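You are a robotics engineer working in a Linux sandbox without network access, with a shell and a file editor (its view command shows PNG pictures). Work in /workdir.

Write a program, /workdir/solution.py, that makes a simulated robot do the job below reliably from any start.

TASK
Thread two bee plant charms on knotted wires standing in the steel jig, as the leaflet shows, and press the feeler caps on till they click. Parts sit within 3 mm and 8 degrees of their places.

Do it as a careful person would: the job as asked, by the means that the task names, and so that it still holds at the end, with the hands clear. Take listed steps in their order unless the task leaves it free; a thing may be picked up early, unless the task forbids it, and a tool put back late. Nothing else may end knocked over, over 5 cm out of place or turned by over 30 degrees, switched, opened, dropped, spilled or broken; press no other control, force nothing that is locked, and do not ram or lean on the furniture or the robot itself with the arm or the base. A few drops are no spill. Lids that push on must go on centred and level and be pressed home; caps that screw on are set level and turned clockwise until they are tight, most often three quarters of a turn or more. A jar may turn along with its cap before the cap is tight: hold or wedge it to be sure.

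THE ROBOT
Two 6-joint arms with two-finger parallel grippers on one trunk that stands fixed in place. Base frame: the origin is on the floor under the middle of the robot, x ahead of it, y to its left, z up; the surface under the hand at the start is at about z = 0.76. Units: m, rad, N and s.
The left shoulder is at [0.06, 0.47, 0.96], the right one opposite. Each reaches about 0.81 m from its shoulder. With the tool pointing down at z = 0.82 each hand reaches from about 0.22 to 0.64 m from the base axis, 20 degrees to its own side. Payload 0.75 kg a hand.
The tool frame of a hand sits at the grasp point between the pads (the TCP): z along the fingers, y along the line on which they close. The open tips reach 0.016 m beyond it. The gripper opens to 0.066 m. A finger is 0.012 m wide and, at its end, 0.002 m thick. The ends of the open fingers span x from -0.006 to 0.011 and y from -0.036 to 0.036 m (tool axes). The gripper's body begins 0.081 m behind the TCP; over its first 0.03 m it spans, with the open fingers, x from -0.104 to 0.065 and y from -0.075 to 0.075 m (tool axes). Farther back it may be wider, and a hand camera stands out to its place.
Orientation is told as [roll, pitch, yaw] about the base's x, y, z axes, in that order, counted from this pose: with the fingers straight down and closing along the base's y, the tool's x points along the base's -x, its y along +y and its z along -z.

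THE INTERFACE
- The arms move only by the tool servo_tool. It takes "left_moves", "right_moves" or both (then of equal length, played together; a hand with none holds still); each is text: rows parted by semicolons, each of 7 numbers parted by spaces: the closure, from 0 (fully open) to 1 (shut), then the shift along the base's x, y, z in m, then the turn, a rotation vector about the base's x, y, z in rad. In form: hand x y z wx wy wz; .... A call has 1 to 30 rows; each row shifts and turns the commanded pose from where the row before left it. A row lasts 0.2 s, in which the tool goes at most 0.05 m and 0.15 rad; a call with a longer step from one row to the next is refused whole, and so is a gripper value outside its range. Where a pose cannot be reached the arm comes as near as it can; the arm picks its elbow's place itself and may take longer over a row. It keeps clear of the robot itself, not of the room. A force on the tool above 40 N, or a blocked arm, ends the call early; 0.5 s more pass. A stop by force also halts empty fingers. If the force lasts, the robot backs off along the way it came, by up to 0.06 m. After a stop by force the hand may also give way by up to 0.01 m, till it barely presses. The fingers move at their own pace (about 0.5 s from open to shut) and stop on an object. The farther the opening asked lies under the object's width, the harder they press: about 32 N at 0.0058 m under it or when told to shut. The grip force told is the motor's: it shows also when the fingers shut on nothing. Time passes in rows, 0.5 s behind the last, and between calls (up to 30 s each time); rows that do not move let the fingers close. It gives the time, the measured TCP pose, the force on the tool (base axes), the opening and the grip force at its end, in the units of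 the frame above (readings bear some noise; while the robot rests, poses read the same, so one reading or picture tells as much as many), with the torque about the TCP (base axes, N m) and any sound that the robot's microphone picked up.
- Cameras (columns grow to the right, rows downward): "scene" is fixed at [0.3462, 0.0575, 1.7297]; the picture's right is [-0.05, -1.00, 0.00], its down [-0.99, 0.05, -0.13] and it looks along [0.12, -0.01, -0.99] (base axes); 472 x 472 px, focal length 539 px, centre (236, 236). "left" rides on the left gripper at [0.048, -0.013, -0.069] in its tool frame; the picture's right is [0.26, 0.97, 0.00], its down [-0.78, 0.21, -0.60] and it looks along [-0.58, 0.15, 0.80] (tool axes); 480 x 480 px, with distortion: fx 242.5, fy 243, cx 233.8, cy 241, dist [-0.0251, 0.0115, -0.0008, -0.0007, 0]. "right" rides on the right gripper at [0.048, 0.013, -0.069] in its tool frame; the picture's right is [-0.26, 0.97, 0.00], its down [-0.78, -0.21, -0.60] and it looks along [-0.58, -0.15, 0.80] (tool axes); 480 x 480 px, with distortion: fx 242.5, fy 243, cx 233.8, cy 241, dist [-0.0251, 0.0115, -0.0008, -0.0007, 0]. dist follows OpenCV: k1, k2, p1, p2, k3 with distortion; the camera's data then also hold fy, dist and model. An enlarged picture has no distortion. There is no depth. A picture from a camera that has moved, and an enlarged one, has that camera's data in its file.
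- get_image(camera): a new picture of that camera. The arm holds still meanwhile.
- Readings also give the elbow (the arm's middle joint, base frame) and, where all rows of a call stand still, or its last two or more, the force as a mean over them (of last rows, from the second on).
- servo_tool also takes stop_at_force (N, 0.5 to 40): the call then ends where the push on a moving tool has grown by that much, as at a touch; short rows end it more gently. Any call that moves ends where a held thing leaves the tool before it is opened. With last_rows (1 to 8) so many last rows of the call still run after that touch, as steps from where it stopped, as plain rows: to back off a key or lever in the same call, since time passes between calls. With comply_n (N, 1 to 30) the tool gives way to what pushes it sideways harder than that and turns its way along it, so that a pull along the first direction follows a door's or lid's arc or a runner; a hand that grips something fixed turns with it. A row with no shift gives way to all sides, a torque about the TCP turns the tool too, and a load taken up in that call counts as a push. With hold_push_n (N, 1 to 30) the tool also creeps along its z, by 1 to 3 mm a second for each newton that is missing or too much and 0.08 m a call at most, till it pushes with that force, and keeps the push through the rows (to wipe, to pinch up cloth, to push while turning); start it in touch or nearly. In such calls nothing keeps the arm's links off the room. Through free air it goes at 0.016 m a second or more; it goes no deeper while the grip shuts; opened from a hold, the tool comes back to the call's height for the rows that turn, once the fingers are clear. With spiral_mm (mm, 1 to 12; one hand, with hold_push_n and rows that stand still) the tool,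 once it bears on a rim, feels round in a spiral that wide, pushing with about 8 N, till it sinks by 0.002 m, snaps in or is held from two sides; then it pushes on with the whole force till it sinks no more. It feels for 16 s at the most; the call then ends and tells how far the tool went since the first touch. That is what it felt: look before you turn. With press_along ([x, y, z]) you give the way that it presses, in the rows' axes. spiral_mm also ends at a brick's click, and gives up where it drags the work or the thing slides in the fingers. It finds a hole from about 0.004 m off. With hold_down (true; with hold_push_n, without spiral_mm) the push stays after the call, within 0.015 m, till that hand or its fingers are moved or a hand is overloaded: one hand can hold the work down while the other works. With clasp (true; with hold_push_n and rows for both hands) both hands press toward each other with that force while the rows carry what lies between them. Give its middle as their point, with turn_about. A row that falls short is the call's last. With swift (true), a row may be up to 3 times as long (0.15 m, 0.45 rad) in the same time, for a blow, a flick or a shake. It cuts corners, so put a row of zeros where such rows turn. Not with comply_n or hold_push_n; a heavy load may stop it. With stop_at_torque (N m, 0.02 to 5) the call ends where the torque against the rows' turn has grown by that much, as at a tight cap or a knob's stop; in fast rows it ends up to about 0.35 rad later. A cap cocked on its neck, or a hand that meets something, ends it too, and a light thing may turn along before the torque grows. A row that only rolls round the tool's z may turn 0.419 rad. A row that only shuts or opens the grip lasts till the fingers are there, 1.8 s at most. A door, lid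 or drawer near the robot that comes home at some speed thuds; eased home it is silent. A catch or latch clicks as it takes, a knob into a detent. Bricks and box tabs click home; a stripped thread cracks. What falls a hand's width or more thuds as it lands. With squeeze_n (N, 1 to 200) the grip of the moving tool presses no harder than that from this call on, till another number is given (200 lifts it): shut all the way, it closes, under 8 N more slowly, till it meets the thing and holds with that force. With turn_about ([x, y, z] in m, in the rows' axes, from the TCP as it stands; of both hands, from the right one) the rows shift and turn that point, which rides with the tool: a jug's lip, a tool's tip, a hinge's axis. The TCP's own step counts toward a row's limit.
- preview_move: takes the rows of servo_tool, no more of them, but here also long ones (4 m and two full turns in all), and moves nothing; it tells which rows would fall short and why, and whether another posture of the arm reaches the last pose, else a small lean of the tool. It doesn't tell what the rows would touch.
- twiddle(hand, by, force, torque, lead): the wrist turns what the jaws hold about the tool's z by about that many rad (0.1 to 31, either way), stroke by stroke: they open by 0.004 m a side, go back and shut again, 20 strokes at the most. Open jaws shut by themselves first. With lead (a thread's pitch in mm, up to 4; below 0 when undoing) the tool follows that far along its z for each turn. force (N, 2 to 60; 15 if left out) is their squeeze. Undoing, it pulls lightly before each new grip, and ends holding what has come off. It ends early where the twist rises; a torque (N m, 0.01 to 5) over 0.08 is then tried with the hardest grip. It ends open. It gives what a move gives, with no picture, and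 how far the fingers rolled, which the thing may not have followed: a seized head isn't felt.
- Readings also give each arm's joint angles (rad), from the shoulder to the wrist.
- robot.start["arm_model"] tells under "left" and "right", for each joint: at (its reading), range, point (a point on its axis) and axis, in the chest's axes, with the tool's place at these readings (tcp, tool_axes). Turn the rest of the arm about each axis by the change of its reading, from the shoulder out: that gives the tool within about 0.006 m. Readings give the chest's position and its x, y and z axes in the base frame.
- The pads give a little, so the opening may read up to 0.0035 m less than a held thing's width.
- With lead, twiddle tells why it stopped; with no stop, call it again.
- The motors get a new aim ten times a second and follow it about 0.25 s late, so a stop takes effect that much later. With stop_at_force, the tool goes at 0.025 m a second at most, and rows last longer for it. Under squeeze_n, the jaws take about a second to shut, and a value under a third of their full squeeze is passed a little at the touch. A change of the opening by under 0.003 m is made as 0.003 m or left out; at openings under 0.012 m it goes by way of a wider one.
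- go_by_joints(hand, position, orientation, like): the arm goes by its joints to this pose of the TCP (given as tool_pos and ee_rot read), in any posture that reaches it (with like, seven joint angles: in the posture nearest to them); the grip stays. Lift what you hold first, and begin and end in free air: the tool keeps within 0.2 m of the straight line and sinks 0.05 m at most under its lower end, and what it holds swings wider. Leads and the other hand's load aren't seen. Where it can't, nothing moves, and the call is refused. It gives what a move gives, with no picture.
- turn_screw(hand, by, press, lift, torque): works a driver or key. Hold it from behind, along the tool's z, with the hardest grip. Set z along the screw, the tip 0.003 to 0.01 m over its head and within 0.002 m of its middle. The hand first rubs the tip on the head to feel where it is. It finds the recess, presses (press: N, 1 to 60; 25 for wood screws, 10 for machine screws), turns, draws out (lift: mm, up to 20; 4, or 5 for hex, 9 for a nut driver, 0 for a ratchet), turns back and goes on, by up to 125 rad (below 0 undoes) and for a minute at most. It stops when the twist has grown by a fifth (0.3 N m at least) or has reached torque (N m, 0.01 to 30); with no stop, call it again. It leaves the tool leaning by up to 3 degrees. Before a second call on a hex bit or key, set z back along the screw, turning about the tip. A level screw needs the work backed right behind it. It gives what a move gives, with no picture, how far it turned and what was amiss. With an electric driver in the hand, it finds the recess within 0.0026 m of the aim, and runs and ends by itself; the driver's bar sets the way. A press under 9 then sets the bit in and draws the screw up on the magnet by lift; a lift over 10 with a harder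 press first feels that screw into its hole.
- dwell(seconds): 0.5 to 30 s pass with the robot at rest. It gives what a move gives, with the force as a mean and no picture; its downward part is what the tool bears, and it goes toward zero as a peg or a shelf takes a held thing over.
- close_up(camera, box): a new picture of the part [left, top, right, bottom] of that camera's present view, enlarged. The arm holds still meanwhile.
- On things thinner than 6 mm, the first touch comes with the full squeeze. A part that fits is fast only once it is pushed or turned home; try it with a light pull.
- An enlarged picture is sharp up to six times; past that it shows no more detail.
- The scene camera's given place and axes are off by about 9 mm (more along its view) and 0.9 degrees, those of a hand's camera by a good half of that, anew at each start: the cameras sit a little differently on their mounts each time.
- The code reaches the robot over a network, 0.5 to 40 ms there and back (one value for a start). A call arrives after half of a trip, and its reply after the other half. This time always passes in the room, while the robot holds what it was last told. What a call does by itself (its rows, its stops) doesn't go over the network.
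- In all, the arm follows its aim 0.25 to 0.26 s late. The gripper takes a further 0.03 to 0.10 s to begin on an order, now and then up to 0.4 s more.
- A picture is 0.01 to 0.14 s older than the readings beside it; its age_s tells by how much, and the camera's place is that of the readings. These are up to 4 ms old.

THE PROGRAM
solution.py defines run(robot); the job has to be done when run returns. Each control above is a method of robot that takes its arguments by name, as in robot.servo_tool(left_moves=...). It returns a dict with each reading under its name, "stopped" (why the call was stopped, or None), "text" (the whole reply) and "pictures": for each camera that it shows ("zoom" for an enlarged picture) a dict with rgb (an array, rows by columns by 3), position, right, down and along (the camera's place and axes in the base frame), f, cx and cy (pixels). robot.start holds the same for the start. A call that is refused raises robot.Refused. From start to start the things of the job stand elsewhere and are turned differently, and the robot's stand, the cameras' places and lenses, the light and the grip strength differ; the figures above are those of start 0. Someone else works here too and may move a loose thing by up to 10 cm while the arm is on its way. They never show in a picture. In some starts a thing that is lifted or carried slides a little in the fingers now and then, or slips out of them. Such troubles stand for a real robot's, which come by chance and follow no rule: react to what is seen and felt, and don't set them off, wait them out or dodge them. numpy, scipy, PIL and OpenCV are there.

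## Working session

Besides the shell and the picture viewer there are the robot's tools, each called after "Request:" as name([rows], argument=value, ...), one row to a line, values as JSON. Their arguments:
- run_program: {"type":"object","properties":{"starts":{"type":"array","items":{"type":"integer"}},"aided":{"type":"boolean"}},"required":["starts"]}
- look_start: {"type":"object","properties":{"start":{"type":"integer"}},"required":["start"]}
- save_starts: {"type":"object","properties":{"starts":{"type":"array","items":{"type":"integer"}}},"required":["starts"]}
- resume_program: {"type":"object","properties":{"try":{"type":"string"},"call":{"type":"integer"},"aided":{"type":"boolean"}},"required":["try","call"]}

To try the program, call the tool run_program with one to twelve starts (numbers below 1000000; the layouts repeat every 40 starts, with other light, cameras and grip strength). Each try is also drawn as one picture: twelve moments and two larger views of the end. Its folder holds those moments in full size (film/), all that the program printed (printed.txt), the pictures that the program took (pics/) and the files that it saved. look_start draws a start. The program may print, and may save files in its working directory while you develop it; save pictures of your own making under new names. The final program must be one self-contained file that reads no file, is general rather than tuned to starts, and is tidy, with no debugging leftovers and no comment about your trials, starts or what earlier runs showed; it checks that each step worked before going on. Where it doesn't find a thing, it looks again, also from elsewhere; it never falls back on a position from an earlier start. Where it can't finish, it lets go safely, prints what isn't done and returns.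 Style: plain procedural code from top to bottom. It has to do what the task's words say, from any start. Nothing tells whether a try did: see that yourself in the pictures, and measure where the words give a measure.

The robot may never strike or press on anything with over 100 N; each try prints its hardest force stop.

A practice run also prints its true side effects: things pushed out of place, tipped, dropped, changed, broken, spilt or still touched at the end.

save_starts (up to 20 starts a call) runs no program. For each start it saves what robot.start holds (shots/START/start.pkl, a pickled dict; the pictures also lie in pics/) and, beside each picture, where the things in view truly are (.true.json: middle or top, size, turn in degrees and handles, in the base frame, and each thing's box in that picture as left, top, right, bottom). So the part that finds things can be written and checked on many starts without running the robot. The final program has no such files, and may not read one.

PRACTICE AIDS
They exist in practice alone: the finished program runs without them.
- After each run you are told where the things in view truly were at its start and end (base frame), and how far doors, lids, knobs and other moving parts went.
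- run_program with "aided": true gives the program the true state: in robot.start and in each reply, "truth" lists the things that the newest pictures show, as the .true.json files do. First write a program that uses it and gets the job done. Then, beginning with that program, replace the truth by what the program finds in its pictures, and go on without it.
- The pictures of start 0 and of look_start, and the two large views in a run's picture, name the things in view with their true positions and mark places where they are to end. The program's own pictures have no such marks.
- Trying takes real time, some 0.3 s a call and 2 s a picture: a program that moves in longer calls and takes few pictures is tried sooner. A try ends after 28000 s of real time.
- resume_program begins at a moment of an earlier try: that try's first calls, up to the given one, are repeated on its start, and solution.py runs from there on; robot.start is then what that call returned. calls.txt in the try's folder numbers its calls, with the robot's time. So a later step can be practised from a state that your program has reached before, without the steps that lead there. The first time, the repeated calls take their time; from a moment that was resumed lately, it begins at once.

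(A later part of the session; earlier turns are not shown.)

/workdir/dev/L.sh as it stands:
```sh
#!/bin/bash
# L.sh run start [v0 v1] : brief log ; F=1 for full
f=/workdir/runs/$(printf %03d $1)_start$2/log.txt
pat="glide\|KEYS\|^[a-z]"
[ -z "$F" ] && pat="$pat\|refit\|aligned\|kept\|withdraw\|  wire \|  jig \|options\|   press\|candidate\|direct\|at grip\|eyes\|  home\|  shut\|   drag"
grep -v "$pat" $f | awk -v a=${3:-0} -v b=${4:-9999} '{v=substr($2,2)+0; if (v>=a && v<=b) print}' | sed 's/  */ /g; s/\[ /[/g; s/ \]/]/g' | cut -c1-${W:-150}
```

View /workdir/dev/m.png

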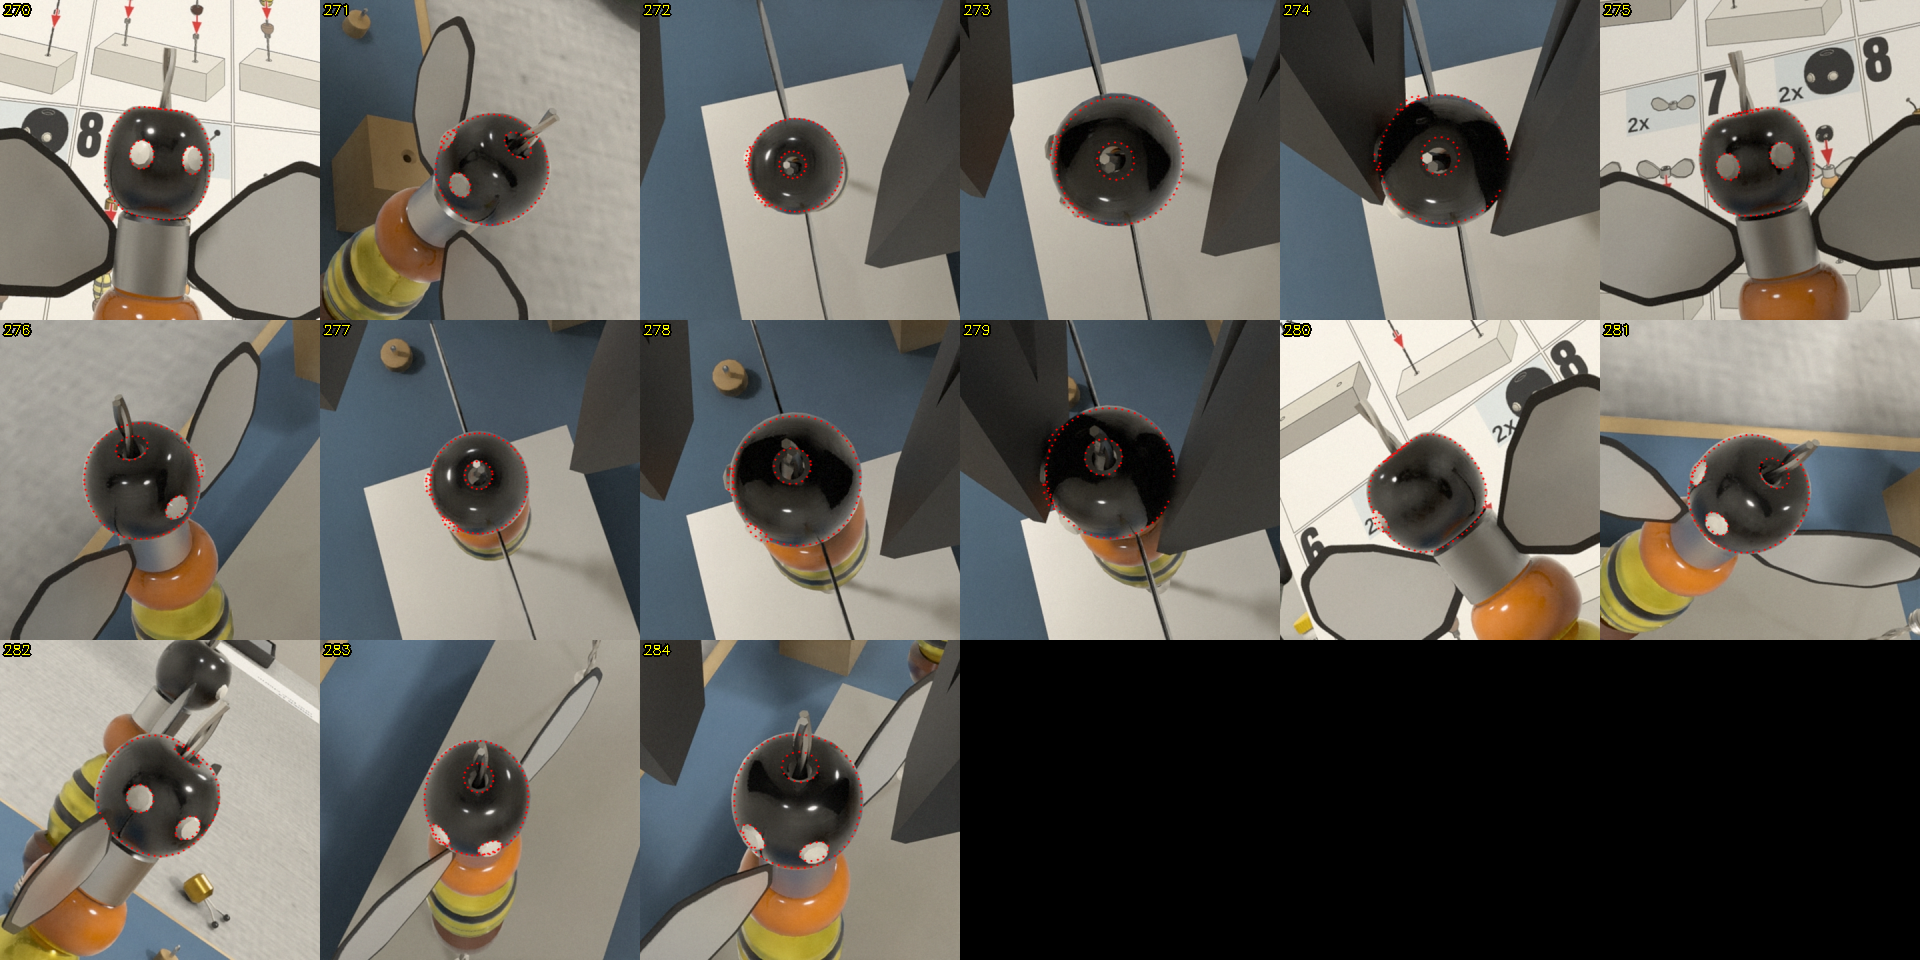

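```bash
cd /workdir; ls runs/029_start16 | head; W=230 dev/L.sh 29 16 | grep -n "wings\|push\|slides\|SLIDE" | cut -c1-235 | tail -60; cat dev/w2.py; cat dev/dv.py
```

```text
calls.txt
dump.pkl
film
film.png
log.txt
map1.png
map2.png
pics
printed.txt
solution.py
83:1279.5 v128 inspect wings [117.13 -6.9 5.15] yaw 128.7 tilt 89.8 0.77 [0.83 0.7] 185 [28. 7. 0. 6. 3. 35. 38. 26. 41.]
84:1279.5 v128 HEMMED wings [117.13 -6.9 5.15] yaw 128.7 tilt 89.8 inf
85:1279.5 v128 slides wings [(11.0, array([16., -12.])), (inf, array([25., -20.])), (10.1, array([16., 12.])), (10.5, array([25., 20.])), (11.2, array([35., 28.]))] 8.3
86:1279.5 v128 push wings right [117.13 -6.9 5.15] yaw 128.7 tilt 89.8 -> [124.08 -7.21 5.15] yaw 116.0 tilt 89.8 from [95.26 2.98 6.88] way [11.92 1.42 0.] tool z [0.26 0.27 -0.93] y [0.88 0.33 0.34] 1.0
87:1311.0 v130 pushed to [108.18 4.96 4.02] [-7.6, -5.5, 1.4]
88:1332.8 v132 inspect wings [119.83 -8.05 5.06] yaw 108.9 tilt 90.1 0.81 [0.83 0.77] 198 [27. 4. 9. 4. 6. 34. 38. 35. 42.]
89:1332.8 v132 HEMMED wings [119.83 -8.05 5.06] yaw 108.9 tilt 90.1 inf
90:1332.8 v132 slides wings [(10.1, array([16., -12.])), (inf, array([25., -20.])), (9.2, array([16., 12.])), (10.2, array([25., 20.])), (10.9, array([35., 28.]))] 7.6
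91:1332.8 v132 push wings right [119.83 -8.05 5.06] yaw 108.9 tilt 90.1 -> [131.66 -6.58 5.06] yaw 119.7 tilt 90.1 from [106.93 -13.42 7.36] way [23.99 0.61 0.] tool z [0.33 0.3 -0.89] y [-0.56 0.82 0.07] 0.4
92:1367.7 v134 pushed to [131.68 -12.35 3.15] [-6.0, -3.1, 0.6]
93:1390.4 v136 inspect wings [139.79 -7.6 5.16] yaw 112.2 tilt 89.9 0.84 [0.83 0.83] 216 [31. 5. 7. 5. 5. 36. 41. 42. 43.]
94:1390.4 v136 HEMMED wings [139.79 -7.6 5.16] yaw 112.2 tilt 89.9 inf
95:1390.4 v136 push wings right [139.79 -7.6 5.16] yaw 112.2 tilt 89.9 -> [141.34 0.48 5.16] yaw 103.0 tilt 89.9 from [131.7 -10.07 6.94] way [-0.17 12. 0.] tool z [0.44 0.3 -0.84] y [-0.87 0.37 -0.32] 1.2
96:1426.1 v138 pushed to [131.34 1.17 3.47] [-6.0, -5.4, 0.7]
97:1449.0 v140 inspect wings [141.37 -6.34 5.09] yaw -71.6 tilt 90.0 0.81 [0.81 0.8] 182 [23. 7. 9. 8. 5. 24. 30. 37. 40.]
98:1449.0 v140 HEMMED wings [141.37 -6.34 5.09] yaw -71.6 tilt 90.0 inf
99:1449.0 v140 push wings right [141.37 -6.34 5.09] yaw -71.6 tilt 90.0 -> [149.08 -9.77 5.09] yaw -71.6 tilt 90.0 from [130.94 -4.86 6.74] way [11.34 -3.93 0.] tool z [0.35 0.43 -0.83] y [-0.73 0.69 0.05] 1.2
100:1486.8 v142 pushed to [142.82 -6. 3.74] [-7.4, -3.6, 3.1]
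149:2398.0 v247 ===== wings 0 317
150:2410.0 v249 inspect wings [149.54 -10.25 4.87] yaw -72.1 tilt 90.0 0.78 [0.82 0.72] 172 [24. 6. 0. 7. 2. 26. 30. 38. 40.]
151:2410.0 v249 grasp wings right [-101.33 -38.6 6.41] yaw 166.4 tilt 0.1 width 9 open 18 cost 0.5 tool z [0.03 0.13 -0.99] x [-0.23 -0.96 -0.13]
155:2459.3 v254 thread wings right 1 180 tool z [-0.01 0.13 -0.99] x [0. -0.99 -0.13]
165:2615.1 v283 thread wings right 1 -180 tool z [0.04 0.12 -0.99] x [-0.29 -0.95 -0.13]
169:2702.6 v297 inspect wings [10.19 -33.57 111.44] yaw 0.7 tilt 1.3 0.77 [0.83 0.7] 170 [25. 0. 7. 0. 6. 27. 34. 35. 36.]
170:2702.6 v297 ===== wings 1 361
171:2702.6 v297 push wings right [149.54 -10.25 4.87] yaw -72.1 tilt 90.0 -> [147.18 -0.1 4.87] yaw -70.9 tilt 90.0 from [160.34 -45.47 7.62] way [-12.42 20.53 0.] tool z [0.43 0.32 -0.84] y [-0.49 0.87 0.08] 0.3
172:2741.6 v299 pushed to [147.57 -22.47 3.88] [-3.1, -2.7, 1.5]
173:2762.6 v301 inspect wings [151.43 -4.09 5.01] yaw -57.5 tilt 89.5 0.77 [0.81 0.71] 169 [22. 7. 0. 8. 2. 28. 31. 34. 37.]
174:2762.6 v301 push wings right [151.43 -4.09 5.01] yaw -57.5 tilt 89.5 -> [151.71 -0.24 5.01] yaw -50.9 tilt 89.5 from [158.24 -37.01 7.73] way [5.52 10.65 0.] tool z [0.46 0.25 -0.85] y [0.57 0.65 0.5] 0.9
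175:2815.9 v304 pushed to [164.25 -24.86 5.09] [-6.3, -4.7, 0.4]
176:2832.6 v306 inspect wings [150.51 -1.56 5.06] yaw -48.8 tilt 89.8 0.76 [0.82 0.69] 173 [23. 7. 0. 8. 0. 29. 33. 34. 38.]
177:2832.6 v306 push wings right [150.51 -1.56 5.06] yaw -48.8 tilt 89.8 -> [157.96 1.65 5.06] yaw -48.8 tilt 89.8 from [139.05 -3.07 7.5] way [11.98 -0.63 0.] tool z [0.48 0.34 -0.81] y [-0.35 0.92 0.18] 0.7
178:2863.5 v308 pushed to [153.22 -3.37 3.92] [-6.1, -5.1, 1.4]
179:2883.3 v310 inspect wings [159.61 4.05 5.83] yaw -140.2 tilt 115.0 0.68 [0.54 0.8] 146 [25. 10. 0. 8. 1. 15. 33. 20. 35.]
180:2883.3 v310 push wings right [159.61 4.05 5.83] yaw -140.2 tilt 115.0 -> [163.15 6.75 5.83] yaw -127.6 tilt 115.0 from [162.1 -19.74 6.66] way [8.98 7.95 0.] tool z [0.52 0.29 -0.81] y [0.85 -0.05 0.53] 1.4
181:2908.8 v312 pushed to [173.57 -12. 4.44] [-7.6, -4.9, 1.5]
182:2937.6 v314 inspect wings [163.91 6.7 5.82] yaw -124.8 tilt 114.4 0.75 [0.65 0.82] 163 [25. 19. 0. 14. 0. 33. 17. 34. 19.]
183:2937.6 v314 push wings right [163.91 6.7 5.82] yaw -124.8 tilt 114.4 -> [166.01 17.21 5.82] yaw -106.2 tilt 114.4 from [170.28 -17. 6.73] way [2.7 23.85 0.] tool z [0.5 0.47 -0.73] y [0.26 0.73 0.64] 1.7
187:2980.6 v316 inspect wings [163.89 6.06 6.14] yaw -124.2 tilt 115.5 0.72 [0.63 0.79] 157 [24. 11. 0. 10. 0. 20. 37. 23. 33.]
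188:2980.6 v316 push wings right [163.89 6.06 6.14] yaw -124.2 tilt 115.5 -> [168.75 4.67 6.14] yaw -129.2 tilt 115.5 from [132.15 14.54 6.96] way [12. 0.1 0.] tool z [0.33 0.62 -0.71] y [-0.64 0.7 0.31] 1.8
189:3007.9 v318 pushed to [135.18 18.37 4.77] [-7.2, -3.8, 4.1]
190:3031.1 v320 inspect wings [163.77 5.69 6.1] yaw -124.6 tilt 115.4 0.7 [0.66 0.74] 148 [22. 12. 0. 12. 0. 21. 35. 17. 30.]
191:3031.1 v320 push wings right [163.77 5.69 6.1] yaw -124.6 tilt 115.4 -> [170.26 7.6 6.1] yaw -139.3 tilt 115.4 from [127.03 5.47 7.13] way [21.17 11.31 0.] tool z [0.51 0.32 -0.8] y [-0.25 0.94 0.22] 1.5
192:3060.8 v322 pushed to [149.76 18.16 4.13] [-7.8, -6.3, 2.1]
193:3091.2 v324 inspect wings [165.61 10.42 4.75] yaw -58.6 tilt 89.7 0.76 [0.81 0.7] 173 [20. 7. 0. 8. 0. 30. 32. 36. 40.]
194:3091.2 v324 push wings right [165.61 10.42 4.75] yaw -58.6 tilt 89.7 -> [165.18 15.07 4.75] yaw -53.7 tilt 89.7 from [171.72 -15.46 6.6] way [-3.94 11.33 0.] tool z [0.44 0.58 -0.68] y [0.15 0.7 0.7] 2.0
195:3124.8 v326 pushed to [168.68 -2.73 4.36] [-4.8, -3.7, 1.9]
196:3156.6 v328 inspect wings [165.02 13.72 5.06] yaw -50.3 tilt 89.6 0.76 [0.82 0.68] 171 [23. 9. 0. 8. 1. 28. 32. 30. 40.]
197:3156.6 v328 push wings right [165.02 13.72 5.06] yaw -50.3 tilt 89.6 -> [166.49 19.67 5.06] yaw -38.2 tilt 89.6 from [176.08 -14.55 7.04] way [-11.18 21.24 0.] tool z [0.59 0.29 -0.75] y [-0.78 0.44 -0.45] 3.3
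198:3221.9 v331 pushed to [166.04 6.3 3.92] [-3.8, -3.5, 1.8]
199:3249.3 v333 inspect wings [168.05 14.82 5.05] yaw 135.2 tilt 89.6 0.81 [0.81 0.79] 204 [30. 9. 0. 9. 2. 35. 40. 37. 42.]
200:3249.3 v333 push wings right [168.05 14.82 5.05] yaw 135.2 tilt 89.6 -> [164.34 30.14 5.05] yaw 146.0 tilt 89.6 from [174.01 -5.09 7.15] way [-1.66 23.94 0.] tool z [0.47 0.5 -0.73] y [0.88 -0.24 0.4] 2.6
201:3278.1 v335 pushed to [173.5 20.11 5.5] [-8.3, -5.1, 2.1]
202:3299.9 v337 inspect wings [167.89 24.27 5.18] yaw 160.9 tilt 90.0 0.76 [0.76 0.74] 177 [23. 12. 0. 9. 0. 37. 40. 20. 35.]
203:3299.9 v337 push wings right [167.89 24.27 5.18] yaw 160.9 tilt 90.0 -> [170.37 29.15 5.18] yaw 148.2 tilt 90.0 from [147.88 15.27 7.12] way [3.89 11.35 0.] tool z [0.33 0.57 -0.75] y [-0.85 0.52 0.02] 3.3
204:3321.3 v339 pushed to [150.24 17.9 4.24] [-7.5, -4.7, 3.8]
205:3346.6 v341 inspect wings [168.01 24.44 5.02] yaw 158.3 tilt 89.6 0.84 [0.78 0.88] 214 [27. 12. 0. 11. 1. 46. 44. 36. 38.]
206:3346.6 v341 push wings right [168.01 24.44 5.02] yaw 158.3 tilt 89.6 -> [162.23 41.89 5.02] yaw 137.1 tilt 89.6 from [159.55 17.53 7.28] way [-6.04 23.23 0.] tool z [0.41 0.57 -0.71] y [-0.58 0.77 0.28] 2.9
207:3377.5 v343 pushed to [159.6 23.98 4.58] [-7.5, -5.4, 3.6]
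216:3394.0 v343 END wings [10.19 -33.57 111.44] yaw 0.7 tilt 1.3
from dv import *
import world,lib,sys
D=load(29,16)
arm={h:dict(ARM[h]) for h in HANDS}; table=STATE['table']
th=world.real_layout(16)
for h in HANDS: ARM[h]=arm[h]
STATE['table']=table
P=[m for m in D['views'][74]['marks'] if m[0]=='wings'][-1][1]
print(P, shoulder_of('right'), shoulder_of('left'))
base=[t for t in th[:6] if t['kind']!='wire']
W=lambda *p:[dict(kind='wire',pose=shift([x,y,135.]),doubt=0) for x,y in p]
stages={'now':W((54,95),(54,-95)),'R->0':W((54,95),(10,35)),'L->1':W((54,-95),(10,-35)),'due':W((10,35),(10,-35)),'none':[]}
for place in ((106,-27),(120,-40),(120,0),(140,-7)):
  print(place)
  for name,ws in stages.items():
    row=[]
    for a in range(0,180,15):
        t=dict(kind='wings',pose=shift([*place,4.7])@spin(2,np.radians(a-90))@spin(1,np.pi/2),doubt=0)
        row.append(least_pick_cost(t,base+ws))
    print('%5s'%name,np.round(row,1))
print('y axis of the part', np.degrees(np.arctan2(P[1,1],P[0,1]))%180)
from lib import *
import glob
def load(run,start=None):
    f=sorted(glob.glob(f'/workdir/runs/{int(run):03d}_start{"*" if start is None else start}/dump.pkl'))[0]
    D=pickle.load(open(f,'rb')); ARM.update(D['arm']); STATE['table']=np.eye(4); STATE.update(D['state'])
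    for v in D['views']: v['png']=v['rgb']; v['rgb']=None
    return D
def V(D,n):
    v=dict(D['views'][n]); v['rgb']=np.float32(cv2.imdecode(v['png'],1)); v['slopes']=tone_slopes(v['rgb'],1.1); v.setdefault('slack',0.5); return v
def img(v,gamma=1): return np.ascontiguousarray(np.uint8(255*(v['rgb'][...,::-1]/255)**gamma))
def dots(im,uv,col=(0,0,255),r=1):
    for u in np.reshape(uv,(-1,2)):
        if np.isfinite(u).all() and abs(u).max()<5000: cv2.circle(im,tuple(np.int32(u*16)),r*16 if r>=1 else int(r*16),col,-1,cv2.LINE_AA,4)
def sheet(ims,n=4,labels=None,flip=True,size=480,f='/workdir/dev/m.png'):
    W=np.zeros((size*((len(ims)+n-1)//n),size*min(n,len(ims)),3),'uint8')
    for k,i in enumerate(ims):
        i=cv2.resize(i,(size,size),interpolation=cv2.INTER_AREA); i=np.ascontiguousarray(i[::-1,::-1]) if flip else i
        if labels is not None: cv2.putText(i,str(labels[k]),(3,14),0,0.45,(0,0,0),3); cv2.putText(i,str(labels[k]),(3,14),0,0.45,(0,255,255),1)
        W[size*(k//n):size*(k//n+1),size*(k%n):size*(k%n+1)]=i
    cv2.imwrite(f,W)
def rect(v,origin,ex,ez,half,size=640,gamma=0.8,step=2):
    g=(np.arange(size)+0.5)/size*2*half-half
    P=origin+g[None,:,None]*ex-g[:,None,None]*ez
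    im=sample(v['rgb'],project(v,P)); im=np.ascontiguousarray(np.uint8(255*(im[...,::-1].clip(0,255)/255)**gamma))
    for a in range(-int(half)//step*step,int(half)+1,step):
        for b in range(-int(half)//step*step,int(half)+1,step):
            cv2.circle(im,(int((a+half)/2/half*size),int((b+half)/2/half*size)),2 if a==0 or b==0 else 1,(0,0,255) if a%10 or b%10 else (0,255,0),-1)
    return im
if __name__=='__main__':
    import sys
    D=load(sys.argv[1],sys.argv[2]); ns=eval(sys.argv[3]); g=float(sys.argv[4]) if len(sys.argv)>4 else 1; sz=int(sys.argv[5]) if len(sys.argv)>5 else 480
    ns=[n for n in ns if n<len(D['views'])]; STATE['things']=[]
    def marked(n):
        v=V(D,n); im=img(v,g)
        for h in HANDS: ARM[h].update(v['cal'][h])
        last={}
        for kind,T,o,sc in v.get('marks',[]): last.setdefault(kind,(T,o))
        for kind,(T,o) in last.items():
            px=outline(v,SHAPES[kind],T,screens(v),0.7)[1]; dots(im,px+o*scale_at(v,T[:3,3]),(0,0,255) if kind!='wire' else (0,255,0),1)
        return im
    sheet([marked(n) for n in ns],1920//sz,labels=list(ns),size=sz)
```

```bash
cd /workdir; W=200 dev/L.sh 29 5 | grep  "wings\|push\|slides\|SLIDE\|no way\|=====" | cut -c1-205 | tail -32; cat dev/world.py
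```

```text
1389.1 v171 ===== collar 1 192
1494.7 v184 ===== wings 0 198
1494.7 v184 grasp wings right [-55.98 -216.29 6.89] yaw 98.9 tilt 0.9 width 9 open 18 cost 0.7 tool z [0.26 0.02 -0.97] x [-0.95 -0.15 -0.26]
1558.2 v190 thread wings right 1 180 tool z [0.1 0.23 -0.97] x [-0.35 -0.9 -0.25]
1628.5 v198 inspect wings [7.08 -34.9 112.45] yaw -0.2 tilt 2.2 0.78 [0.83 0.68] 180 [19. 0. 5. 5. 3. 33. 31. 42. 42.]
1628.5 v198 ===== wings 1 217
1628.5 v198 slides wings [(18.1, array([-24., 21.])), (17.2, array([-15., 13.])), (16.4, array([15., -13.])), (inf, array([24., -21.])), (15.7, array([-27., -18.])), (15.7, array([-17., -11.])), (17.0
1661.3 v200 inspect wings [58.34 28.01 15.54] yaw 112.3 tilt 90.3 0.8 [0.75 0.84] 196 [32. 0. 14. 5. 10. 21. 40. 33. 42.]
1661.3 v200 slides wings [(17.9, array([-24., 21.])), (17.0, array([-15., 13.])), (16.1, array([15., -13.])), (inf, array([24., -21.])), (15.5, array([-27., -18.])), (15.5, array([-17., -11.])), (16.8
1691.7 v202 inspect wings [58.49 28.22 15.32] yaw 111.1 tilt 90.1 0.8 [0.83 0.75] 189 [31. 8. 5. 8. 7. 16. 37. 34. 43.]
1691.7 v202 slides wings [(17.9, array([-24., 21.])), (17.0, array([-15., 13.])), (16.1, array([15., -13.])), (inf, array([24., -21.])), (15.5, array([-27., -18.])), (15.5, array([-17., -11.])), (16.8
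1721.0 v204 inspect wings [58.47 27.99 15.47] yaw 110.9 tilt 90.0 0.79 [0.73 0.83] 175 [29. 0. 16. 5. 10. 16. 30. 29. 40.]
1721.0 v204 slides wings [(17.9, array([-24., 21.])), (17.0, array([-15., 13.])), (16.1, array([15., -13.])), (inf, array([24., -21.])), (15.5, array([-27., -18.])), (15.5, array([-17., -11.])), (16.8
1736.6 v205 no way for right [4.77 11.05]
1753.5 v206 inspect wings [58.61 28.08 15.37] yaw 112.1 tilt 90.2 0.79 [0.81 0.74] 177 [28. 10. 5. 6. 7. 14. 36. 31. 40.]
1753.5 v206 slides wings [(17.9, array([-24., 21.])), (17.0, array([-15., 13.])), (16.1, array([15., -13.])), (inf, array([24., -21.])), (15.5, array([-27., -18.])), (15.5, array([-17., -11.])), (16.7
1781.7 v208 inspect wings [58.25 28.03 15.52] yaw 115.1 tilt 90.7 0.81 [0.77 0.84] 205 [35. 0. 12. 6. 10. 24. 40. 35. 43.]
1781.7 v208 slides wings [(17.9, array([-24., 21.])), (17.0, array([-15., 13.])), (16.2, array([15., -13.])), (inf, array([24., -21.])), (15.5, array([-27., -18.])), (15.5, array([-17., -11.])), (16.8
1804.8 v210 inspect wings [58.41 28.29 15.53] yaw 111.0 tilt 90.1 0.77 [0.84 0.67] 172 [30. 8. 6. 7. 8. 19. 32. 20. 42.]
1804.8 v210 slides wings [(17.9, array([-24., 21.])), (17.0, array([-15., 13.])), (16.1, array([15., -13.])), (inf, array([24., -21.])), (15.5, array([-27., -18.])), (15.5, array([-17., -11.])), (16.8
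1832.6 v212 inspect wings [58.64 27.96 15.38] yaw 111.5 tilt 90.2 0.77 [0.84 0.67] 182 [30. 8. 6. 8. 8. 21. 39. 21. 42.]
1832.6 v212 slides wings [(17.9, array([-24., 21.])), (17.0, array([-15., 13.])), (16.1, array([15., -13.])), (inf, array([24., -21.])), (15.5, array([-27., -18.])), (15.5, array([-17., -11.])), (16.7
1862.3 v214 inspect wings [58.35 28.25 15.54] yaw 109.1 tilt 89.8 0.69 [0.68 0.68] 147 [30. 8. 8. 8. 8. 8. 35. -1. 42.]
1862.3 v214 slides wings [(17.9, array([-24., 21.])), (17.0, array([-15., 13.])), (16.2, array([15., -13.])), (inf, array([24., -21.])), (15.5, array([-27., -18.])), (15.5, array([-17., -11.])), (16.8
1862.3 v214 no way for right [9.71 12.63]
1895.3 v216 inspect wings [58.19 27.88 15.42] yaw 111.7 tilt 90.2 0.8 [0.75 0.84] 192 [33. 0. 14. 5. 11. 21. 36. 32. 40.]
1895.3 v216 slides wings [(17.9, array([-24., 21.])), (17.0, array([-15., 13.])), (16.2, array([15., -13.])), (inf, array([24., -21.])), (15.6, array([-27., -18.])), (15.6, array([-17., -11.])), (16.8
1919.5 v218 inspect wings [58.33 28.23 15.55] yaw 112.3 tilt 90.3 0.75 [0.67 0.85] 181 [36. 0. 13. 6. 11. 17. 40. 16. 42.]
1919.5 v218 slides wings [(17.9, array([-24., 21.])), (17.0, array([-15., 13.])), (16.1, array([15., -13.])), (inf, array([24., -21.])), (15.5, array([-27., -18.])), (15.5, array([-17., -11.])), (16.8
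1941.5 v220 inspect wings [58.69 28.09 15.51] yaw 112.5 tilt 90.3 0.76 [0.83 0.67] 184 [32. 8. 7. 8. 8. 20. 37. 20. 44.]
1941.5 v220 slides wings [(17.9, array([-24., 21.])), (17.0, array([-15., 13.])), (16.1, array([15., -13.])), (inf, array([24., -21.])), (15.5, array([-27., -18.])), (15.5, array([-17., -11.])), (16.7
1965.5 v220 END wings [7.08 -34.9 112.45] yaw -0.2 tilt 2.2
import json,glob
from lib import *
import lib
lib.log=lambda *a:None
AB={'striped body bead':'body','eyelet with wings':'wings','eyed head bead':'head','feeler cap':'cap'}
def layout(s,seed=0):
    R=np.random.default_rng(seed*100+s); T={}
    for f in glob.glob(f'/workdir/shots/{s}/pics/*.true.json'):
        for t in json.load(open(f))['things']: T[(t['name'],tuple(t['centre']))]=t
    yb=[t['centre'][1] for t in T.values() if t['name']=='pin board'][0]*1e3
    STATE.clear(); STATE.update(things=[],jig=shift([10,0,0]),heard='',table=np.eye(4),capped=[])
    for h in HANDS:
        ARM[h]=dict(base=shift([-495,-yb,-760]),offsets=np.zeros(6),closure=0.,held=None,sweep=[],play=PLAY.copy(),opening=66.)
        r=np.array([0.26*SIDE[h],0.97,0]); d=np.array([-0.78,0.21*SIDE[h],-0.6]); a=np.array([-0.58,0.15*SIDE[h],0.8])
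        u,_,v=np.linalg.svd(np.array([r,d,a]).T); ARM[h]['mount']=frame(u@v,[48,-13*SIDE[h],-69])
        ARM[h]['joints']=posture(h,*PARK)
    th=[dict(kind='wire',pose=shift([54,y,133.3]),doubt=0) for y in (95,-95)]+[dict(kind=k,pose=shift([-50,y*sg,z]),doubt=0) for k,y,z in (('tail',105,20.3),('collar',155,19.7)) for sg in (1,-1)]
    for t in T.values():
        if t['name'] not in AB: continue
        k=AB[t['name']]; c=np.array(t['centre'])*1e3-[495,yb,760]; yaw=np.radians(t['yaw']); tilt=t['tilt']; sg=R.choice([-1,1])
        floor=10.1*(c[2]>11.5)
        if k=='body': P=shift([*c[:2],c[2]+.3])@spin(2,R.uniform(0,6.28))@spin(1,np.radians(tilt))
        elif k=='head': P=shift([*c[:2],c[2]+.3])@spin(2,R.uniform(0,6.28))@spin(1,np.radians(tilt))@spin(2,R.uniform(0,6.28))
        elif k=='cap':
            P=spin(2,yaw-np.pi/2)@spin(1,sg*np.radians(tilt))@spin(2,sg*(0.85 if tilt<90 else 0)); P=shift(c)@P@shift([0,0,-6.3]); P[2,3]=floor+(6.8 if tilt>90 else 6.1)
        else:
            if tilt<45: P=spin(2,yaw-np.pi/2)@spin(0,sg*np.radians(tilt))
            else: P=spin(2,yaw-np.pi/2)@spin(1,sg*np.radians(tilt))@spin(2,R.choice([-1,1])*0.13)
            P=shift(c)@P@shift([0,0,-3]); P[2,3]=max(P[2,3],floor+4.6)
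        th.append(dict(kind=k,pose=tidy_pose(k,P),doubt=0,tilt=tilt))
    STATE['things']=th
    return th
def real_layout(s,seed=0):
    th=layout(s,seed); real=[]
    fs=glob.glob(f'/workdir/runs/025_start{s}/dump.pkl')
    if fs: real=[(t['kind'],t['pose']) for t in pickle.load(open(fs[0],'rb'))['state']['things']]
    for k in ('cap','wings','head','body'): real+=[(k,f['pose']) for st,v,f in pickle.load(open(f'/workdir/dev/fits_{k}.pkl','rb')) if st==s]
    for t in th[6:]:
        for k,P in real:
            if k==t['kind'] and length(P[:3,3]-t['pose'][:3,3])<15 and abs(abs(P[2,2])-abs(t['pose'][2,2]))<0.4:
                P=P.copy(); low=carry(P,np.vstack([p[0] for p in SHAPES[k]['pieces']]))
                P[2,3]-=np.clip((low[:,2]-10.1*(np.abs(low[:,:2])<BOARD-2).all(1)).min(),-1.5,1.5)
                t.update(pose=tidy_pose(k,P),real=True)
    return th
```

```bash
cd /workdir/dev; time python w2.py; cat ed.py; cat p6.py
```

```text
[[ -0.1   -0.68   0.73 106.62]
 [  0.11   0.72   0.69 -26.93]
 [ -0.99   0.14   0.     5.57]
 [  0.     0.     0.     1.  ]] [-382.81 -444.51  203.16] [-457.17  492.4   199.08]
(106, -27)
  now [inf 2.9 2.2 2.2 4.4 3.4 inf 9.6 9.3 inf inf inf]
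 R->0 [2.4 2.1 2.  2.  2.1 2.2 2.7 7.9 9.3 inf inf inf]
 L->1 [inf 2.9 2.2 2.2 4.4 3.4 inf 9.6 9.3 inf inf inf]
  due [3.4 2.9 2.  2.2 2.9 2.2 2.7 8.2 9.3 inf inf inf]
 none [2.4 2.1 2.  2.  2.1 2.2 2.7 7.9 9.3 inf inf 4.4]
(120, -40)
  now [ 3.9  2.4  2.2  4.2  2.9  3.8  3.2  8.4  8.   inf 10.9  inf]
 R->0 [2.4 2.1 2.  2.  2.1 2.2 3.  7.9 7.8 7.8 8.2 4.2]
 L->1 [ 3.9  2.4  2.2  4.2  2.9  3.8  3.2  8.4  8.   inf 10.9  inf]
  due [2.4 2.1 2.  2.  2.1 2.2 3.  7.9 7.8 7.8 8.2 inf]
 none [2.4 2.1 2.  2.  2.1 2.2 3.  7.9 7.8 7.8 8.2 4.2]
(120, 0)
  now [3.9 3.3 2.5 2.4 2.7 2.8 inf 9.5 8.4 8.2 9.1 inf]
 R->0 [4.1 3.3 2.5 2.4 2.3 2.8 4.7 9.5 8.4 8.2 9.1 inf]
 L->1 [4.1 3.3 2.5 2.4 2.7 2.8 inf 9.5 8.4 8.2 9.1 inf]
  due [4.1 3.3 2.5 2.4 2.5 2.8 4.7 9.5 8.4 8.2 9.1 inf]
 none [3.9 2.8 2.5 2.4 2.3 2.8 4.7 9.5 8.4 8.2 9.1 inf]
(140, -7)
  now [inf 2.8 2.5 2.8 2.5 3.2 inf 8.9 8.2 9.4 8.4 9.2]
 R->0 [inf 2.8 2.5 2.5 2.5 3.  inf 8.9 8.2 8.2 8.4 8.9]
 L->1 [inf 3.  2.5 2.8 2.5 3.2 inf 8.9 8.2 9.4 8.4 9.2]
  due [inf 3.  2.5 2.5 2.5 3.  inf 8.9 8.2 8.2 8.4 8.9]
 none [inf 2.8 2.5 2.5 2.5 3.  inf 8.9 8.2 8.2 8.4 8.9]
y axis of the part 133.29292943910707
def sub(f,a,b,n=1):
    f='/workdir/src/'+f if '/' not in f else f
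    s=open(f).read(); assert s.count(a)>=1,(f,a); assert n==0 or s.count(a)==n,(f,a,s.count(a)); open(f,'w').write(s.replace(a,b))
def between(f,a,b,new):
    f='/workdir/src/'+f if '/' not in f else f
    s=open(f).read(); i=s.index(a); j=len(s) if b is None else s.index(b,i); open(f,'w').write(s[:i]+new+s[j:])
from world import *
import sys,time
for s in eval(sys.argv[1]):
    th=real_layout(s)
    for thing in th[6:]:
        c=cost_when_due(thing)
        if c<=AWKWARD: continue
        P=thing['pose']; t0=time.time()
        now=least_pick_cost(thing,all_but(thing))
        out='%2d %-5s %s tilt %3.0f yb %3.0f due %.1f now %.1f gap %.0f'%(s,thing['kind'],P[:3,3].round(),np.degrees(np.arccos(P[2,2])),-ARM['left']['base'][1,3],c,now,rim_gap(thing['kind'],P))
        if now>AWKWARD:
            out+=' | %.1f |'%slide_cost(thing,np.zeros(3))
            for h,w in slides(): out+=' %s%s %.1f+%.1f'%(h[0],w[:2].round().astype(int),slide_cost(thing,w),block_grip(h,w)[0])
            out+=' (%.0fs)'%(time.time()-t0)
        print(out,flush=True)
real	1m0.071s
user	0m59.962s
sys	0m0.108s
```

```bash
cd /workdir; W=220 dev/L.sh 29 5 | grep -n "HEMMED\|push\|slides\|SLIDE\|no way\|=====\|blocked" | cut -c1-230 | head -20; F=1 W=200 dev/L.sh 29 16 254 284 | grep -v "glide" | head -70
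```

```text
15: 221.9 v34 ===== wire 0 46
16: 221.9 v34 HEMMED wings [68.29 27.79 16.37] yaw 20.1 tilt 0.7 7.65864759770904
17: 221.9 v34 slides wings [(8.7, array([-24., 21.])), (9.1, array([-15., 13.])), (11.6, array([15., -13.])), (12.5, array([24., -21.])), (5.9, array([-27., -18.])), (6.9, array([-17., -11.])), (14.5, array([17., 11.])), (1
18: 221.9 v34 SLIDE [-26.65 -17.72 0.] right 0.1 [54. -101. 24.] tool z [0. 0.5 -0.87] x [-0. -0.87 -0.5]
19: 238.6 v34 no way for right [11.38 10.36]
20: 238.6 v34 push wings right [68.29 27.79 16.37] yaw 20.1 tilt 0.7 -> [66.6 32.78 16.37] yaw 20.4 tilt 0.7 from [81.67 -6.8 16.34] way [-8.66 8.31 0.] tool z [0.25 0.33 -0.91] y [-0.85 0.52 -0.04] 1.8
21: 277.8 v36 pushed to [78.93 1.57 13.63] [6.6, 1.4, 7.1]
23: 296.9 v38 HEMMED wings [55.91 26.06 16.25] yaw -159.7 tilt 114.8 inf
24: 296.9 v38 slides wings [(18.1, array([-24., 21.])), (17.2, array([-15., 13.])), (16.1, array([15., -13.])), (16.8, array([24., -21.])), (16.1, array([-27., -18.])), (15.7, array([-17., -11.])), (16.9, array([17., 11.]))
32: 473.4 v55 ===== wire 1 111
33: 473.4 v55 HEMMED wings [55.91 26.06 16.25] yaw -159.7 tilt 114.8 inf
34: 473.4 v55 slides wings [(18.2, array([-24., 21.])), (17.3, array([-15., 13.])), (17.0, array([15., -13.])), (inf, array([24., -21.])), (16.1, array([-27., -18.])), (15.7, array([-17., -11.])), (16.9, array([17., 11.])),
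40: 614.7 v68 ===== tail 0 132
52: 814.4 v97 ===== tail 1 148
60: 935.0 v110 ===== body 0 159
68:1101.7 v135 ===== body 1 174
74:1224.5 v148 ===== collar 0 182
83:1389.1 v171 ===== collar 1 192
90:1494.7 v184 ===== wings 0 198
97:1628.5 v198 ===== wings 1 217
2459.3 v254 refit wings [-58.55 52.05 205.77] yaw 7.8 tilt 100.4 [0.34 -0.31 0.74 0.38 -1.61 -0.29] [0.45 0.89 0.71] 151
2459.3 v254 refit wings [-58.36 51.51 206.] yaw 8.1 tilt 100.5 [-24.12 -4. -0.55 0.49 -1.82 0.56] [0.62 0.88 0.7] 174
2459.3 v254 studied [-58.36 51.51 206.] yaw 8.1 tilt 100.5 [0.97 0.43 -0.5 0.05 0.27 -2.2] [0.62 0.88 0.7] 174 [25. 14. 9. 7. 7. 27. 51. 16. 19.]
2459.3 v254 direct 1.0536520363614712
2459.3 v254 thread wings right 1 180 tool z [-0.01 0.13 -0.99] x [0. -0.99 -0.13]
2486.0 v256 aligned [0.39 1.56 -0.52] 0.64 38
2486.0 v256 refit wings [12.39 -30.25 158.06] yaw -165.2 tilt 1.1 [0.25 0.89 13.85 -0.08 0.16 -0.04] [0.78 0.95] 125
2486.0 v256 kept [0.44 0.48] 37 [-0.38 0.34]
2486.0 v256 SLID
2486.0 v256 wire [10.28 -33.2 135.12] yaw 0.2 tilt 1.2 [0.6 0.85] [30. 56.4] 41
2488.6 v258 aligned [0.52 2.13 -0.39] 0.69 46
2488.6 v258 refit wings [10.1 -33.74 142.72] yaw -179.4 tilt 0.8 [0.03 -0.28 -0.07 0.07 -0.15 0.09] [0.75 0.96] 132
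2488.6 v258 kept [0.76 0.96] 132 [-0.06 0.21]
2488.6 v258 wire [9.82 -33.24 135.28] yaw 0.2 tilt 1.3 [0.53 0.86] [28.4 53.6] 38
2493.8 v260 aligned [0.54 2.04 -0.69] 0.9 61
2493.8 v260 refit wings [11.42 -33.77 159.15] yaw -179.4 tilt 0.4 [0.01 -0.59 0.19 -0.01 -0.23 0.29] [0.79 0.96] 137
2493.8 v260 kept [0.79 0.96] 137 [-0.09 0.42]
2493.8 v260 wire [10.1 -33.15 135.14] yaw 0.2 tilt 1.4 [0.56 0.85] [30.8 55.2] 40
2499.9 v262 aligned [0.46 1.9 -0.53] 0.71 45
2499.9 v262 refit wings [10.17 -33.71 146.61] yaw -179.2 tilt 0.9 [0.05 -0.55 0.37 0.02 -0.18 0.21] [0.77 0.96] 133
2499.9 v262 kept [0.76 0.96] 132 [-0.09 0.3]
2499.9 v262 wire [10.04 -33.25 135.11] yaw 0.2 tilt 1.0 [0.55 0.85] [31.2 55.2] 40
2511.4 v264 aligned [0.41 1.81 -0.54] 0.69 46
2511.4 v264 refit wings [10.46 -33.55 135.46] yaw -178.7 tilt 1.5 [0.04 -0.46 0.84 -0.03 -0.13 0.15] [0.78 0.96] 134
2511.4 v264 kept [0.76 0.96] 132 [-0.07 0.24]
2511.4 v264 wire [10.52 -33.43 134.07] yaw 0.2 tilt 0.9 [0.54 0.85] [26.8 38.4] 29
2511.4 v264 in False [0.51 -0.11 -4.03] [3.9, 3.1, 1.0]
2517.7 v266 aligned [0.47 1.74 -0.59] 0.92 58
2517.7 v266 refit wings [10.81 -34.34 158.49] yaw -179.0 tilt 2.0 [0.02 -0.82 0.92 0.07 -0.17 0.13] [0.79 0.96] 137
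2517.7 v266 kept [0.73 0.95] 129 [-0.07 0.26]
2517.7 v266 wire [9.18 -33.73 135.2] yaw 0.2 tilt 1.2 [0.56 0.87] [32. 54.8] 41
2526.3 v268 aligned [0.47 1.93 -0.77] 0.69 46
2526.3 v268 refit wings [9.79 -33.66 144.77] yaw -178.6 tilt 0.9 [0.03 -0.56 1.13 0.01 -0.16 0.18] [0.77 0.96] 133
2526.3 v268 kept [0.66 0.96] 120 [-0.07 0.31]
2526.3 v268 wire [9.04 -34.1 135.19] yaw 0.2 tilt 1.0 [0.6 0.88] [30.8 54.4] 42
2531.2 v270 aligned [0.45 2. -0.89] 0.67 44
2531.2 v270 refit wings [9.5 -34.16 135.38] yaw -178.4 tilt 0.4 [0.05 -0.25 1.26 -0.01 -0.12 0.18] [0.77 0.96] 133
2531.2 v270 kept [0.66 0.96] 119 [-0.06 0.26]
2531.2 v270 wire [9.75 -33.7 135.34] yaw 0.2 tilt 1.2 [0.5 0.85] [24. 38.] 27
2531.2 v270 in False [0.47 0.06 -4.14] [2.5, 2.3, 1.3]
2539.3 v272 aligned [0.55 1.97 -0.89] 0.91 56
2539.3 v272 refit wings [9.89 -34.8 158.04] yaw -177.9 tilt 0.9 [0.07 -0.75 1.58 0.01 -0.18 0.2] [0.79 0.96] 136
2539.3 v272 kept [0.59 0.95] 112 [-0.11 0.34]
2539.3 v272 SLID
2539.3 v272 wire [9.13 -33.65 135.4] yaw 0.2 tilt 1.3 [0.54 0.86] [26.4 55.2] 39
2543.1 v274 aligned [1.39 1.96 -0.3] 0.57 31
2543.1 v274 refit wings [10.38 -34.42 159.91] yaw -177.7 tilt 0.8 [-0.02 0.33 0.18 0.02 0.07 -0.14] [0.8 0.91] 120
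2543.1 v274 kept [0.79 0.91] 119 [0.2 -0.12]
2543.1 v274 wire [9.27 -33.61 135.4] yaw 0.2 tilt 1.7 [0.54 0.8] [31.6 84.8] 51
2560.8 v276 jig [11.07 0.52 0.54] yaw 0.2 tilt 0.0 [0.8 0.82] 363
2578.1 v278 wire [9.51 33.09 135.3] yaw 0.2 tilt 1.4 [0.76 0.61] [79.2 38.4] 50
2578.1 v278 inspect wire [9.51 33.09 135.3] yaw 0.2 tilt 1.4 0.72 [0.76 0.61] 50 [42. 7.]
2598.2 v280 wire [10.65 -32.41 135.6] yaw 0.2 tilt 1.3 [0.73 0.72] [89.2 50.4] 61
2598.2 v280 inspect wire [10.65 -32.41 135.6] yaw 0.2 tilt 1.3 0.74 [0.73 0.72] 61 [51. 10.]
2602.3 v280 goal blocked right [13.5 -11.72]
2602.3 v280 goal blocked right [13.5 -26.96]
2611.3 v281 aligned [0.02 -0.15 0.09] 0.64 56
2615.1 v282 aligned [0.67 -0.08 -0.48] 0.47 32
2615.1 v283 refit wings [-57.88 52.43 204.97] yaw 12.6 tilt 93.5 [0.27 -1.67 -0.85 -0.32 0.43 -0.18] [0.7 0.87 0.71] 180
2615.1 v283 studied [-57.88 52.43 204.97] yaw 12.6 tilt 93.5 [-0.96 0.11 -1.63 -0.2 -0.14 0.51] [0.7 0.87 0.71] 180 [21. 16. 11. 7. 9. 40. 50. 14. 12.]
2615.1 v283 direct 1.4424321386509575
2615.1 v283 thread wings right 1 -180 tool z [0.04 0.12 -0.99] x [-0.29 -0.95 -0.13]
```

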